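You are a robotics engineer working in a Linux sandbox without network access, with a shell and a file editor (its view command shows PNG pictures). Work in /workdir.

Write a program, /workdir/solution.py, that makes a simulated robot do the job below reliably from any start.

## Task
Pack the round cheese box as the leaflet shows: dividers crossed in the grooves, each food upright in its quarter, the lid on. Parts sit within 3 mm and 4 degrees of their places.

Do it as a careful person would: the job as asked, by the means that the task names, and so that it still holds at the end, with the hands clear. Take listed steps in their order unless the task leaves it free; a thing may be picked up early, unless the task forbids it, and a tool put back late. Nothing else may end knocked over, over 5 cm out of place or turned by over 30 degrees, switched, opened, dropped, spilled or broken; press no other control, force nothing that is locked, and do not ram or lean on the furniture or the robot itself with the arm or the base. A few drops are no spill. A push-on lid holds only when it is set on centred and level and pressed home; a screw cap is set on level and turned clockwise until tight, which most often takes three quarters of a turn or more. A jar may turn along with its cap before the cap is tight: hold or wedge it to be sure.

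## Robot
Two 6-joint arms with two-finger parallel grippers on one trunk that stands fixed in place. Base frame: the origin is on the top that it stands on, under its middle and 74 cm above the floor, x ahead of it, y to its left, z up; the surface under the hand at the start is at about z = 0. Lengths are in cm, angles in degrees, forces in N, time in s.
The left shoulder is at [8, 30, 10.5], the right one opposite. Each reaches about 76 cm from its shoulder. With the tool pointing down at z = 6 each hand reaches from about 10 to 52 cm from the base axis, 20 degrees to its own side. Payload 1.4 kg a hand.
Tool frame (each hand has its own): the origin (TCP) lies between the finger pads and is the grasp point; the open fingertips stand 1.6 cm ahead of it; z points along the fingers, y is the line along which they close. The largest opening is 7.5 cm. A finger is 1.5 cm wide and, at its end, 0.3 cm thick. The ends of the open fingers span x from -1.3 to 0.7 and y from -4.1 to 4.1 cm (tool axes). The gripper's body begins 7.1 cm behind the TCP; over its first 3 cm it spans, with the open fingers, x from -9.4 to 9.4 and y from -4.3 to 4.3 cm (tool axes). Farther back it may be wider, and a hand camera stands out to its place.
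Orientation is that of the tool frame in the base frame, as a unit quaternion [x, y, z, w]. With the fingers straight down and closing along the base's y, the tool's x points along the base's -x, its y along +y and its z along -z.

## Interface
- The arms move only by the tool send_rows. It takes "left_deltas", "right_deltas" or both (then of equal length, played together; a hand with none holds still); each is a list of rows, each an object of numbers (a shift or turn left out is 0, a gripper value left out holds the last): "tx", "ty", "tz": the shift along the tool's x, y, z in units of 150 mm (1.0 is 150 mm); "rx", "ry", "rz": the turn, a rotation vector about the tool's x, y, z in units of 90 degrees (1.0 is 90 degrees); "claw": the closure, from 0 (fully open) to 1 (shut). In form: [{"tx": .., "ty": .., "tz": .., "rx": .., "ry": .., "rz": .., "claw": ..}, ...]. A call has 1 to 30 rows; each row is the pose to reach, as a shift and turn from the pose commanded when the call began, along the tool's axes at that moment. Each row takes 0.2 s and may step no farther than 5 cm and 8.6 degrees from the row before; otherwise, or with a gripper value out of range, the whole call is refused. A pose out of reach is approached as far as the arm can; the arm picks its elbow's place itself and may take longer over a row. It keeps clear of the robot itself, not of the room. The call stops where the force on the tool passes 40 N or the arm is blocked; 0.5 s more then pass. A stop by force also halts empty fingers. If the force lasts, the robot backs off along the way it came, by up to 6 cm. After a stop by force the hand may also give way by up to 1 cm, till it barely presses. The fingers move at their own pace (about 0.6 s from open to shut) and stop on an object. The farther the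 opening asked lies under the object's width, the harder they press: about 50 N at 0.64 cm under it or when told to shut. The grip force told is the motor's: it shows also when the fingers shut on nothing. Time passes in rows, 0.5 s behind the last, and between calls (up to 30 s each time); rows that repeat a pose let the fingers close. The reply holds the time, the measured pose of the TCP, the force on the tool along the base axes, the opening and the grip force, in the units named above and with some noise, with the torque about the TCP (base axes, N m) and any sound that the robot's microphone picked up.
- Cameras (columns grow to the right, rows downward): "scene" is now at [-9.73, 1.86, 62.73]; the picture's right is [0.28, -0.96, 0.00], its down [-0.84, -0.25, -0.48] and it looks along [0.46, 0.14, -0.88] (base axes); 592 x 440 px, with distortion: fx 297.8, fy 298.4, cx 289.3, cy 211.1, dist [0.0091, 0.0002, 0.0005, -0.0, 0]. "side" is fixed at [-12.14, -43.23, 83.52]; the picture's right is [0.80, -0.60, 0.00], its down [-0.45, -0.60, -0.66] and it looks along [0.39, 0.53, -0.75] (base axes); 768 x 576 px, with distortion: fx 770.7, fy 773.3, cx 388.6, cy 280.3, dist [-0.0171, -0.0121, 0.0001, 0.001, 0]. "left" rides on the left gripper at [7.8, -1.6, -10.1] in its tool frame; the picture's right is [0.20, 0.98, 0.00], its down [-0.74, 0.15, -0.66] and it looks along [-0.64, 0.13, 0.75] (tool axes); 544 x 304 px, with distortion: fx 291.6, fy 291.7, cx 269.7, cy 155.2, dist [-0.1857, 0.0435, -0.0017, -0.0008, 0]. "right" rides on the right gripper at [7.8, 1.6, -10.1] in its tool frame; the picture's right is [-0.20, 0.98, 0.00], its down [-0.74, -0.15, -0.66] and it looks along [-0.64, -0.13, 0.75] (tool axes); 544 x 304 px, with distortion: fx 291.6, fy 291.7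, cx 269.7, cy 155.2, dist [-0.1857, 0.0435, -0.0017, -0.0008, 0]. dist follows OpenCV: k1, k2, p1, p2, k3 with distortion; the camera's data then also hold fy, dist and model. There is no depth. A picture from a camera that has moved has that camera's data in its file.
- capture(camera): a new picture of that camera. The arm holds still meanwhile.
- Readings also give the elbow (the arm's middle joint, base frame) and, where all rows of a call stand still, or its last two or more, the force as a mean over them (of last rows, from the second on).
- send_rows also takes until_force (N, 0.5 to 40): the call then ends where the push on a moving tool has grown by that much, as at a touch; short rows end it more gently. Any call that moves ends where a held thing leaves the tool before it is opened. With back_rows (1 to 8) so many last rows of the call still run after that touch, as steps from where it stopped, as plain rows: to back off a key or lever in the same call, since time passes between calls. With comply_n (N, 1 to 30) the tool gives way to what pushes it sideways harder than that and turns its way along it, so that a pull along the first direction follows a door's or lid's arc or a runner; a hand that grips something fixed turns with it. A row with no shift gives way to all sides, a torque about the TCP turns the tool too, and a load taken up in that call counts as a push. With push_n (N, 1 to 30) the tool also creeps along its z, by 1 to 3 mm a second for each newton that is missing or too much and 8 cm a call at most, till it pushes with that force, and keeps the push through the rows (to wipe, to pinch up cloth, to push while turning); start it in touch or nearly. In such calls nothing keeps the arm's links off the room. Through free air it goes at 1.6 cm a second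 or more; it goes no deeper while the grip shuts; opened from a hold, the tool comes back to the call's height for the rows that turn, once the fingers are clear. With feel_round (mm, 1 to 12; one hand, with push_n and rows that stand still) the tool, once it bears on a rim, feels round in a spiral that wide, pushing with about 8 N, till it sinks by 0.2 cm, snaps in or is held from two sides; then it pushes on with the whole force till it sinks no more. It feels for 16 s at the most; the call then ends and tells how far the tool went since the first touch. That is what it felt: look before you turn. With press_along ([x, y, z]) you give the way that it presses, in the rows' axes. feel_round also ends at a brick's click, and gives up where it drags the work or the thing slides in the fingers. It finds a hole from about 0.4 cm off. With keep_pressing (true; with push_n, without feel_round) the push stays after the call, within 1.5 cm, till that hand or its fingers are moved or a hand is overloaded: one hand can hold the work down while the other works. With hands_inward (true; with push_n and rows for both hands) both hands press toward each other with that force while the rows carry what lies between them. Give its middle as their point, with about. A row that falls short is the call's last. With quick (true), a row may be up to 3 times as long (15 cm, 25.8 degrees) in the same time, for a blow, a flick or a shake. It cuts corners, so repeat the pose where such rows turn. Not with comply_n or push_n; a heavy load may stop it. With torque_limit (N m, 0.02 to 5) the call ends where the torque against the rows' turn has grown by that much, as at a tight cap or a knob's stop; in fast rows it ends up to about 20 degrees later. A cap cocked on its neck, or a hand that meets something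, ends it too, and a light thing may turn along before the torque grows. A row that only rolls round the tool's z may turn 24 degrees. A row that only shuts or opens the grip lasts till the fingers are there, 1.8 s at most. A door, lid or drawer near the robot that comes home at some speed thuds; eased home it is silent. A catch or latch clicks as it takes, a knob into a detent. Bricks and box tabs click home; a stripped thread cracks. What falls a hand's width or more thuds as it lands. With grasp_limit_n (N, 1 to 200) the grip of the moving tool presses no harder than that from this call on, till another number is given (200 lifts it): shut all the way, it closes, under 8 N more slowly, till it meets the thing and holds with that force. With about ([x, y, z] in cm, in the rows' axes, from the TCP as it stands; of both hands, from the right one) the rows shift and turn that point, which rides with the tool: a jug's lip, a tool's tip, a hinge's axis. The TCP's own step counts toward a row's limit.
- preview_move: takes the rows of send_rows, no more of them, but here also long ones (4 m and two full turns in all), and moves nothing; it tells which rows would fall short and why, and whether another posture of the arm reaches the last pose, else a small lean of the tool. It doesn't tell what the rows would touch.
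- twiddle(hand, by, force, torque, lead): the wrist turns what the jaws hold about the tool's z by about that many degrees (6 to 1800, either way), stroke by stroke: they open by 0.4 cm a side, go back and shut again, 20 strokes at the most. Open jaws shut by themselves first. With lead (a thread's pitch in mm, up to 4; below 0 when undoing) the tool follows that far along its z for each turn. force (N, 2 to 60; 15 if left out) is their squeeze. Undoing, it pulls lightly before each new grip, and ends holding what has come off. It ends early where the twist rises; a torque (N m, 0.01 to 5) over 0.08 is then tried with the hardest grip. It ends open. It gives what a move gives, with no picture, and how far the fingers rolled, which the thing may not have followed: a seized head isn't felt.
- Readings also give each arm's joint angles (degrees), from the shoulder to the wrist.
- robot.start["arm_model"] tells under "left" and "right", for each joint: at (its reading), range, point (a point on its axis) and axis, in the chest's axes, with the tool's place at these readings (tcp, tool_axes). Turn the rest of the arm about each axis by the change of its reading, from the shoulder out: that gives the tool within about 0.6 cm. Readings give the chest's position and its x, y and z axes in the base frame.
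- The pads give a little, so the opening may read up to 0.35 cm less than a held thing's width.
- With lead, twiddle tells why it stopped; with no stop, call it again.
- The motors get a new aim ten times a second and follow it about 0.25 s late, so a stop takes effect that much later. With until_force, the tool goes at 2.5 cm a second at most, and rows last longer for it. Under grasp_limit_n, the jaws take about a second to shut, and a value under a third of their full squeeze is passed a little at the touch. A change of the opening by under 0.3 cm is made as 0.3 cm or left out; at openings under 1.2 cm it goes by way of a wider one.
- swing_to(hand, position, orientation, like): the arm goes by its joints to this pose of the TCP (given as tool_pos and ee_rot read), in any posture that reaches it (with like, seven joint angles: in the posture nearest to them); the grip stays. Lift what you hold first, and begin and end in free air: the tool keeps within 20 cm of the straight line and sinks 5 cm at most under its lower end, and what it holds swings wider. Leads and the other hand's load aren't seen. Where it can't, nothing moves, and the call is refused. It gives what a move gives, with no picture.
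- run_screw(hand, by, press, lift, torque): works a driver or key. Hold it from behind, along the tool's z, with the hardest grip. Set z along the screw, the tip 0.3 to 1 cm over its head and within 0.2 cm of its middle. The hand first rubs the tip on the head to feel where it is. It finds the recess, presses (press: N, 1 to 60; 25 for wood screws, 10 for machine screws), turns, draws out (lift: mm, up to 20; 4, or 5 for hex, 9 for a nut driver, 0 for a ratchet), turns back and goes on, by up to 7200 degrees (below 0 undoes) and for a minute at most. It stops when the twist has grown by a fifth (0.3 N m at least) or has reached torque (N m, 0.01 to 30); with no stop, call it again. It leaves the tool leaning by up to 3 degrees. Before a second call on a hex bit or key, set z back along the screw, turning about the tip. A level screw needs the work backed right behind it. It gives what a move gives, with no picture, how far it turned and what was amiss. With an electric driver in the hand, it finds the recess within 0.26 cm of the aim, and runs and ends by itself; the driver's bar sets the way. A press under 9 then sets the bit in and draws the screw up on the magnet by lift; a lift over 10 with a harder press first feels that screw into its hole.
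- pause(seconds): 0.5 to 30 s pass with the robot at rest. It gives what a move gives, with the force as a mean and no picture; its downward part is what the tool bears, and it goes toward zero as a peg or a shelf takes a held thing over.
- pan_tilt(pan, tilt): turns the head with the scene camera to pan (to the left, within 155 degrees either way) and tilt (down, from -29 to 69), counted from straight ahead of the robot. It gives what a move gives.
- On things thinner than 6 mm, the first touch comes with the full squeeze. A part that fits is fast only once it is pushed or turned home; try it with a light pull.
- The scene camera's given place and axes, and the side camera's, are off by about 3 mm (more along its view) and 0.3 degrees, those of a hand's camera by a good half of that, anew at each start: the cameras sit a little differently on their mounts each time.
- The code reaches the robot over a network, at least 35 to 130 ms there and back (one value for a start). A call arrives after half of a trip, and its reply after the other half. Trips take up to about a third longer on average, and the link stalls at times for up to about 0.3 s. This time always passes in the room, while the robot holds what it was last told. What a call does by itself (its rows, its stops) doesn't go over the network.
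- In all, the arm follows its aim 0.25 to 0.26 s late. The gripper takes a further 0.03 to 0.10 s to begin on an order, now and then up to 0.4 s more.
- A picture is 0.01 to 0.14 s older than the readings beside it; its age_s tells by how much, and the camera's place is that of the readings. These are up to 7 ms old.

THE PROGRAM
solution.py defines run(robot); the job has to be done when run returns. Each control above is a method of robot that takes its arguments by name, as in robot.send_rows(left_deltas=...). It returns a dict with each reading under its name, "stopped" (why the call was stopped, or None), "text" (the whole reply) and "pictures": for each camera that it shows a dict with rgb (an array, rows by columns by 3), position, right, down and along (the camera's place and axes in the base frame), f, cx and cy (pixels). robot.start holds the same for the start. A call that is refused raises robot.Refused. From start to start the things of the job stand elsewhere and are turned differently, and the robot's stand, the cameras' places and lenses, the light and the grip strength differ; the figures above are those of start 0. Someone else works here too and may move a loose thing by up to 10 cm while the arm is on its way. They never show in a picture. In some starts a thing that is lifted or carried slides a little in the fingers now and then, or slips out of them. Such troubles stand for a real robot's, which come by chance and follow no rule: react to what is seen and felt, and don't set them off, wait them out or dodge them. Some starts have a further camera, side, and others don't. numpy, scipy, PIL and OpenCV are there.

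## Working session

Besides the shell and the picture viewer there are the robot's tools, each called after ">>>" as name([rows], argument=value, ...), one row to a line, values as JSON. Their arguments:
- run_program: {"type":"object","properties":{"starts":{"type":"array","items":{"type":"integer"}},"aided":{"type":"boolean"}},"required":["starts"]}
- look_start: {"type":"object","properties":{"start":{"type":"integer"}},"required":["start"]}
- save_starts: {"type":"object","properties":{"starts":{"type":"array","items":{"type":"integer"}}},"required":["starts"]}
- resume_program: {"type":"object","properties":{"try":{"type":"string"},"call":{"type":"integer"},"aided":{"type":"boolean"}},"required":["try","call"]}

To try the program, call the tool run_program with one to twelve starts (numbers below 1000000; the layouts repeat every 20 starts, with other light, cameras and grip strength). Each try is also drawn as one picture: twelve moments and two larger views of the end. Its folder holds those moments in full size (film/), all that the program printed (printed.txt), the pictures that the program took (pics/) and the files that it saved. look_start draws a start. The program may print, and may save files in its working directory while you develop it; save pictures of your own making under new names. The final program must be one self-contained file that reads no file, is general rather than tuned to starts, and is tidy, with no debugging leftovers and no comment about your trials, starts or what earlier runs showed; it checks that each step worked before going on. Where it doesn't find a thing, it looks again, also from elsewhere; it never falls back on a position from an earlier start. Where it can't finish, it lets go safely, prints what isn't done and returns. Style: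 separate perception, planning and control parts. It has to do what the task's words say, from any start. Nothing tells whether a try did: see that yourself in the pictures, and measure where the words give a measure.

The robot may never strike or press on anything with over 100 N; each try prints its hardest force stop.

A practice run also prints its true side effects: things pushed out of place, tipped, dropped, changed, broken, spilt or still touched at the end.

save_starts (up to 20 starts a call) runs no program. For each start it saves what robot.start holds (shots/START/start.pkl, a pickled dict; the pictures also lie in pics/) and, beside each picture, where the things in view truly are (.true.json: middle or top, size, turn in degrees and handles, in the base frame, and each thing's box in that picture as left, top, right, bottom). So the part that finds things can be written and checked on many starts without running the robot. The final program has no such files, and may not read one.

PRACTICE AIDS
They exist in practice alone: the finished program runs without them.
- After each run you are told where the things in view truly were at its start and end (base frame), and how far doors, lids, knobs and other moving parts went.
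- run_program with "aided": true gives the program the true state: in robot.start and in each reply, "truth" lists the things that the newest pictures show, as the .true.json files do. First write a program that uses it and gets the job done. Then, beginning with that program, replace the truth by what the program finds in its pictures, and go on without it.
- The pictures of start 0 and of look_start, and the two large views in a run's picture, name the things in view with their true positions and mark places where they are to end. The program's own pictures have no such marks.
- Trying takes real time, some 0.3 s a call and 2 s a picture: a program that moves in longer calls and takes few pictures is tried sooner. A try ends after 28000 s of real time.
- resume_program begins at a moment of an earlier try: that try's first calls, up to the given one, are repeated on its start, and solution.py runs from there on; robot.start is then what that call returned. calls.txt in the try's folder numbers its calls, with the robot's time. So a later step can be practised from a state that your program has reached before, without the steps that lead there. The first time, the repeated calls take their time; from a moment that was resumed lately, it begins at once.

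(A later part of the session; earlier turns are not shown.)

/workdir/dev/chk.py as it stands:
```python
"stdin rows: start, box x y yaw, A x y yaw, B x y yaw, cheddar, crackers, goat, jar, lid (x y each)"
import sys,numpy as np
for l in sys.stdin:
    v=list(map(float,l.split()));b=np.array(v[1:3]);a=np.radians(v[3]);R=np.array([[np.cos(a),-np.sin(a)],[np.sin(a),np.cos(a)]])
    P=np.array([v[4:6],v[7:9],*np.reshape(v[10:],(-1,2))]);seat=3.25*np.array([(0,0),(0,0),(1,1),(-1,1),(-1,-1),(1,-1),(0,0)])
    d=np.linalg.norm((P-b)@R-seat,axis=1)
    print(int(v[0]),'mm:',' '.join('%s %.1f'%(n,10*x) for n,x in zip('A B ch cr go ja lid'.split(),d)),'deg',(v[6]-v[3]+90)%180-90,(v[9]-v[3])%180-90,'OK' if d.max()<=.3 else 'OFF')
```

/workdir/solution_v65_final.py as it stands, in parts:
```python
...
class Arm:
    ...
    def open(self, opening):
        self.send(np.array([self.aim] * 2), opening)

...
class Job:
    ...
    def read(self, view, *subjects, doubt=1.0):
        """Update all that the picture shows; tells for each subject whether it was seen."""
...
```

```bash
cd /workdir/dev; python chk.py <<'E'
312 23.2 29.5 -85 23.2 29.5 -85 23.2 29.5 5 26.7 26.5 26.1 32.9 19.7 32.4 nan nan 23.2 29.6
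313 22.2 20.4 -85 22.2 20.3 -84 22.2 20.3 5 25.7 17.5 25.0 23.8 18.5 23.2 19.3 16.9 22.2 20.5
314 28.2 14.9 -97 28.2 14.8 -97 28.3 14.8 -7 31.0 11.3 31.8 17.6 25.4 18.5 24.6 12.0 28.1 14.9
315 33.4 11.9 -100 33.5 11.9 -100 33.5 11.9 170 36.1 8.2 37.2 14.5 30.9 15.6 29.8 9.4 33.5 12.0
316 31.2 10.3 -85 31.2 10.4 -85 31.3 10.3 -175 34.6 7.5 34.1 14.0 27.6 13.3 28.2 6.9 31.3 10.3
317 31.1 10.8 -88 31.0 10.9 -88 31.0 10.9 -178 34.3 7.7 34.1 14.2 27.6 13.9 28.0 7.5 31.1 10.9
318 27.3 20.9 -101 27.3 20.9 -101 27.4 20.9 -11 29.8 17.2 31.1 23.4 24.8 24.8 23.5 18.3 27.3 21.0
319 25.5 29.5 -95 25.4 29.5 85 25.4 29.5 -5 28.3 25.9 29.0 32.4 22.5 33.1 21.9 26.5 25.5 29.5
320 28.3 14.6 -63 28.4 14.7 -63 28.4 14.7 -152 32.6 13.4 29.7 19.1 24.0 16.1 26.9 10.3 28.2 14.7
321 31.4 9.9 -83 31.4 9.9 -83 31.4 9.9 7 35.0 7.0 34.2 13.5 27.8 12.7 28.5 6.2 31.4 9.9
322 27.7 15.7 -87 27.8 15.7 -87 27.8 15.6 3 31.2 12.6 30.8 19.1 24.3 18.6 24.6 12.2 27.7 15.8
323 30.7 10.2 -94 30.7 10.2 -94 30.8 10.2 176 33.8 6.7 34.2 13.2 27.8 13.6 27.3 7.2 30.9 10.2
E
ls ../runs/044_start312/film; grep -n -B12 -A3 "> pass_on A" ../runs/028_start185/dev.txt | head -24 | cut -c1-190;  grep -n -B12 -A3 "> pass_on A" ../runs/031_start221/dev.txt | head -24| cut -c1-190
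```

```text
312 mm: A 0.0 B 0.0 ch 0.5 cr 1.3 go 0.6 ja nan lid 1.0 deg 0.0 0.0 OFF
313 mm: A 1.0 B 1.0 ch 0.6 cr 2.0 go 2.4 ja 0.6 lid 1.0 deg 1.0 0.0 OK
314 mm: A 1.0 B 1.4 ch 0.4 cr 1.3 go 0.4 ja 0.7 lid 1.0 deg 0.0 0.0 OK
315 mm: A 1.0 B 1.0 ch 0.9 cr 0.5 go 1.5 ja 2.1 lid 1.4 deg 0.0 0.0 OK
316 mm: A 1.0 B 1.0 ch 2.0 cr 1.9 go 0.9 ja 1.3 lid 1.0 deg 0.0 0.0 OK
317 mm: A 1.4 B 1.4 ch 1.7 cr 1.4 go 1.4 ja 0.7 lid 1.0 deg 0.0 0.0 OK
318 mm: A 0.0 B 1.0 ch 1.3 cr 0.7 go 1.1 ja 0.3 lid 1.0 deg 0.0 0.0 OK
319 mm: A 1.0 B 1.0 ch 1.7 cr 0.6 go 0.9 ja 0.9 lid 0.0 deg 0.0 0.0 OK
320 mm: A 1.4 B 1.4 ch 2.3 cr 1.3 go 1.1 ja 0.7 lid 1.4 deg 0.0 1.0 OK
321 mm: A 0.0 B 0.0 ch 0.7 cr 0.4 go 0.4 ja 1.1 lid 0.0 deg 0.0 0.0 OK
322 mm: A 1.0 B 1.4 ch 0.9 cr 0.3 go 1.8 ja 0.9 lid 1.0 deg 0.0 0.0 OK
323 mm: A 0.0 B 1.0 ch 0.9 cr 0.3 go 1.3 ja 0.7 lid 2.0 deg 0.0 0.0 OK
00_0s.png
01_31s.png
02_63s.png
03_89s.png
04_96s.png
05_119s.png
06_150s.png
07_190s.png
08_239s.png
09_327s.png
10_411s.png
11_434s.png
86-     #29 t85 r 7 rows   rd [39.79 -11.86 4.55]y94.1 p25.4 r-2.1 F [4 1 2] w 2.42 0.1  
87-    > settle [40.29 -12.65 4.16]y94.7 p25.0 r0.0 0.13
88-      settled [-0.09 0.00 -0.01] [-0.2 0.1 -0.1]
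89-    > close 0.4 40
90-     #30 t88 r 7 rows {'grasp_limit_n': 40} 1.0 rd [39.80 -11.92 4.43]y94.0 p25.4 r-2.1 F [2 0 2] w 0.34 35.2  
91-     #31 t88 r 1 rows   rd [39.80 -11.92 4.43]y94.0 p25.4 r-2.1 F [3 -0 2] w 0.34 35.1  
92-  > slide [40.22 -12.71 12.02]y94.7 p24.8 r0.1
93-   #32 t91 r 10 rows   rd [39.68 -11.88 12.22]y93.8 p25.2 r-1.4 F [-0 0 -1] w 0.34 34.3  
94-  PIC 12 right #33
95-    obs A ok n33 q0.66 cnan off [1.01 0.04 -1.22] [-0.3 -10.6 -0.3] est [21.58 10.59 9.18] tilt10.7 yaw-165.4 err [-0.32 0.01 0.19] tilt13
96-  PIC 13 scene #34
97-    obs A ok n88 q0.90 c0.95 off [-0.38 -0.28 -0.25] [-0.3 -3.3 0.0] est [21.80 10.64 9.25] tilt13.5 yaw-165.3 err [-0.09 0.07 0.16] tilt13
98:  > pass_on A
99-   > travel [36.53 -9.75 15.41]y-59.1 p-5.1 r32.7
100-    #35 t98 r 18 rows   rd [34.35 -12.31 13.96]y9.7 p19.5 r20.3 F [3 1 1] w 0.34 33.5  
101-    #36 t102 r 18 rows   rd [36.25 -9.09 16.06]y-60.7 p-5.4 r35.4 F [2 -0 1] w 0.34 33.9  
--
127-   > back_off
128-    > open 1.74
129-     #46 t122 r 2 rows  0.768 rd [36.20 -9.06 16.03]y-60.7 p-5.3 r35.3 F [1 -1 0] w 1.74 0.1  
130-    > slide [33.51 -12.07 21.02]y-59.1 p-4.9 r32.5
131-     #47 t125 r 9 rows   rd [33.28 -11.62 21.77]y-60.9 p-5.3 r35.4 F [-1 -0 -2] w 1.74 0.0  
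132-  > travel [29.99 -30.00 30.00]y0.0 p50.0 r0.0
133-   #48 t129 r 19 rows   rd [29.28 -29.53 30.94]y-3.7 p52.9 r2.5 F [1 0 -1] w 1.74 0.0  
86-     #29 t88 r 7 rows   rd [38.30 -12.85 4.46]y102.9 p30.5 r2.1 F [0 0 1] w 2.44 0.0  
87-    > settle [38.40 -13.12 4.10]y106.2 p30.0 r0.0 0.13
88-      settled [0.01 -0.01 0.07] [-0.0 -0.2 -0.2]
89-    > close 0.4 40
90-     #30 t91 r 7 rows {'grasp_limit_n': 40} 1.0 rd [38.27 -12.90 4.17]y102.5 p30.2 r2.4 F [1 0 0] w 0.33 36.4  
91-     #31 t91 r 1 rows   rd [38.27 -12.90 4.17]y102.5 p30.2 r2.4 F [-0 1 1] w 0.33 35.9  
92-  > slide [38.38 -13.18 11.87]y106.0 p29.9 r0.3
93-   #32 t94 r 10 rows   rd [38.23 -12.90 12.03]y102.2 p30.2 r2.7 F [-0 -0 -0] w 0.33 31.3  
94-  PIC 12 right #33
95-    obs A ok n35 q0.62 cnan off [1.34 0.03 -1.50] [-0.4 -13.7 -0.4] est [24.26 4.37 8.93] tilt13.7 yaw-171.0 err [-0.45 -0.12 0.22] tilt15
96-  PIC 13 scene #34
97-    obs A ok n87 q0.85 c0.97 off [-0.57 -0.12 -0.14] [-0.2 -2.0 0.2] est [24.63 4.41 8.98] tilt15.5 yaw-171.0 err [-0.08 -0.09 0.27] tilt15
98:  > pass_on A
99-   > travel [27.98 -6.77 15.55]y132.3 p26.0 r-65.6
100-    #35 t101 r 17 rows   rd [28.29 -6.52 15.20]y131.0 p28.9 r-64.2 F [1 -0 1] w 0.33 31.3  
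101-   PIC 14 right #36
--
123-     #44 t122 l 1 rows   rd [28.88 -0.55 15.24]y-138.5 p25.6 r67.9 F [2 0 0] w 0.33 39.6  
124-   > back_off
125-    > open 1.73
126-     #45 t123 r 2 rows  0.7693333333333333 rd [28.21 -6.41 15.37]y131.4 p29.0 r-65.1 F [-2 1 0] w 1.7 0.0  
127-    > slide [24.15 -11.88 18.07]y132.3 p25.7 r-65.5
128-     #46 t125 r 9 rows   rd [24.43 -11.57 18.08]y131.6 p29.0 r-65.3 F [1 1 -2] w 1.7 0.0  
129-  > travel [30.00 -30.00 30.00]y0.0 p50.0 r0.0
```

View /workdir/runs/044_start315/film.png

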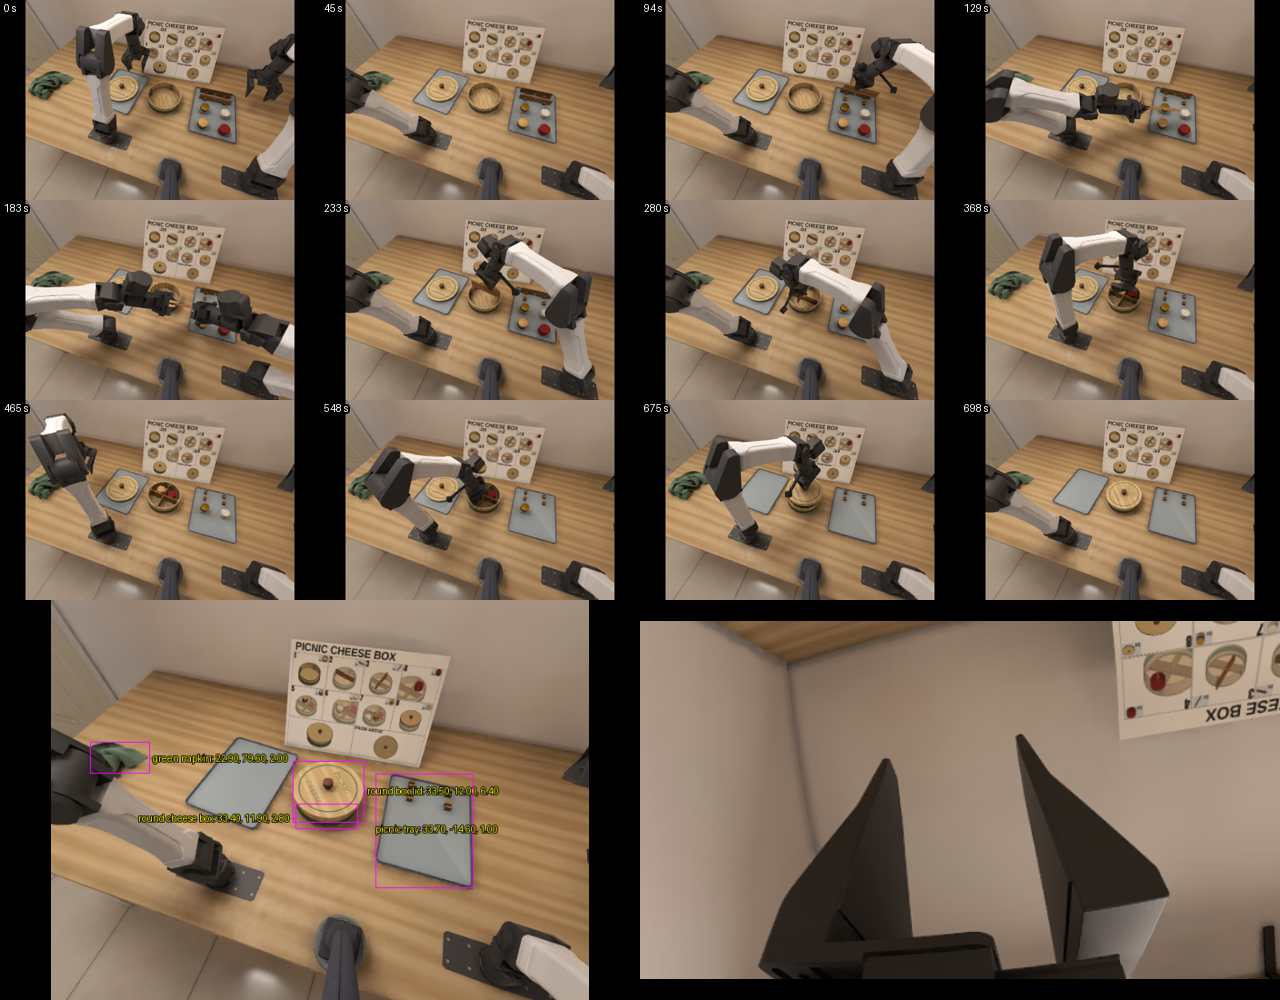

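```bash
cd /workdir; tail -n 28 runs/044_start312/calls.txt | tr '\n' ';'; printf 'def run(robot):\n    robot.capture(camera="scene")\n' > solution.py
```

```text
187 385.4 s capture;188 393.2 s send_rows;189 393.3 s capture;190 394.9 s send_rows;191 395.0 s capture;192 397.1 s send_rows;193 398.1 s send_rows;194 399.2 s send_rows;195 402.0 s send_rows;196 402.8 s send_rows;197 405.4 s send_rows;198 405.5 s capture;199 411.1 s send_rows;200 411.2 s capture;201 411.5 s capture;202 413.1 s send_rows;203 413.2 s capture;204 413.6 s capture;205 415.0 s send_rows;206 418.0 s send_rows;207 418.1 s capture;208 419.8 s send_rows;209 421.6 s send_rows;210 425.8 s send_rows;211 425.9 s capture;212 430.2 s send_rows;213 434.2 s send_rows;214 434.3 s capture;
```

>>> resume_program(try="044_start312", call=194)

```text
start 312: the program ran to its end; ended at 399 s after 1 calls; force stops 0; side effects: none; picture: runs/045_start312/film.png
truly, at the start (base frame, cm): round cheese box middle [23.2, 29.5, 2.8], turned -85.0 degrees; notched divider middle [31.0, 2.9, 2.6], turned -88.0 degrees; notched divider middle [35.5, 3.1, 2.6], turned -88.0 degrees; waxed cheddar truckle middle [15.0, -2.7, 2.3], turned -88.0 degrees; cracker stack middle [14.6, 7.3, 2.5], turned -88.0 degrees; herb goat cheese middle [23.7, -2.4, 2.2], turned -88.0 degrees; fig chutney jar middle [23.3, 7.6, 2.6], turned -88.0 degrees; round box lid middle [23.1, 56.5, 2.4], turned -84.0 degrees; picnic cheese box leaflet middle [49.1, 30.0, 13.3], turned -90.0 degrees; picnic tray middle [24.3, 2.7, 1.0], turned -88.0 degrees; lid tray middle [23.1, 56.5, 0.6], turned -84.0 degrees
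truly, at the end (base frame, cm): round cheese box middle [23.2, 29.5, 2.8], turned -85.0 degrees; notched divider middle [23.2, 29.5, 2.7], turned -85.0 degrees; notched divider middle [23.2, 29.5, 2.7], turned 5.0 degrees; waxed cheddar truckle middle [26.7, 26.5, 2.4], turned -53.0 degrees; cracker stack middle [26.1, 32.9, 2.6], turned 26.0 degrees; herb goat cheese middle [19.6, 32.4, 2.3], turned -65.0 degrees; fig chutney jar middle [20.3, 26.0, 2.7], turned 11.0 degrees; round box lid middle [23.1, 56.5, 2.4], turned -84.0 degrees; lid tray middle [23.1, 56.5, 0.6], turned -84.0 degrees; picnic cheese box leaflet middle [49.1, 30.0, 13.3], turned -90.0 degrees; picnic tray middle [24.3, 2.7, 1.0], turned -88.0 degrees; green napkin middle [12.9, 99.6, 2.0], its own corners [[3.5, 95.9, 0.1], [8.8, 106.7, 0.1], [10.7, 103.2, 2.9], [22.3, 89.1, 0.1]], 25% lying open
```

```bash
cd /workdir; cp solution_v65_final.py solution.py; cmp solution.py runs/044_start312/solution.py && echo restored
```

```text
restored
```

```bash
cd /workdir/dev; echo "312 23.2 29.5 -85 23.2 29.5 -85 23.2 29.5 5 26.7 26.5 26.1 32.9 19.6 32.4 20.3 26.0 23.2 29.6
308 30.8 10.1 -80 30.9 10.2 -80 30.9 10.1 -170 34.5 7.5 33.5 13.8 27.1 12.7 28.2 6.4 30.9 10.1" | python chk.py; cd ..; cmp solution.py solution_v65_final.py && echo final in place; python -c "import ast;ast.parse(open('solution.py').read());print('parses')"; grep -c "harness" solution.py; grep -nE "^(import|from) " solution.py; cat runs/04[24]_start*/printed.txt | sort | uniq -c | cut -c1-130
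```

```text
312 mm: A 0.0 B 0.0 ch 0.5 cr 1.3 go 1.0 ja 0.6 lid 1.0 deg 0.0 0.0 OK
308 mm: A 1.4 B 1.0 ch 0.7 cr 0.9 go 0.7 ja 0.7 lid 1.0 deg 0.0 0.0 OK
final in place
parses
0
13:from collections import namedtuple
14:from contextlib import contextmanager, suppress
15:from copy import copy
16:from itertools import product
18:import cv2
19:import numpy as np
20:from scipy.spatial.transform import Rotation
      1 Setback: the box has been moved
      1 Setback: the box is not where it was expected
      1 Setback: the crackers has been moved
      1 Setback: the divider with its notch down can't be brought to its place
      1 Setback: the divider with its notch up can't be brought to its place
      1 Setback: the left hand was stopped: stopped in row 10 (left hand): the held thing left the tool; the commanded pose is now
      1 Setback: the left hand was stopped: stopped in row 6 (left hand): the held thing left the tool; the commanded pose is now 
      1 Setback: the left hand was stopped: stopped in row 9 (left hand): the held thing left the tool; the commanded pose is now 
      1 Setback: the right hand was stopped: stopped in row 11 (right hand): the held thing left the tool; the commanded pose is n
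      2 Setback: the right hand was stopped: stopped in row 9 (right hand): the held thing left the tool; the commanded pose is no
```

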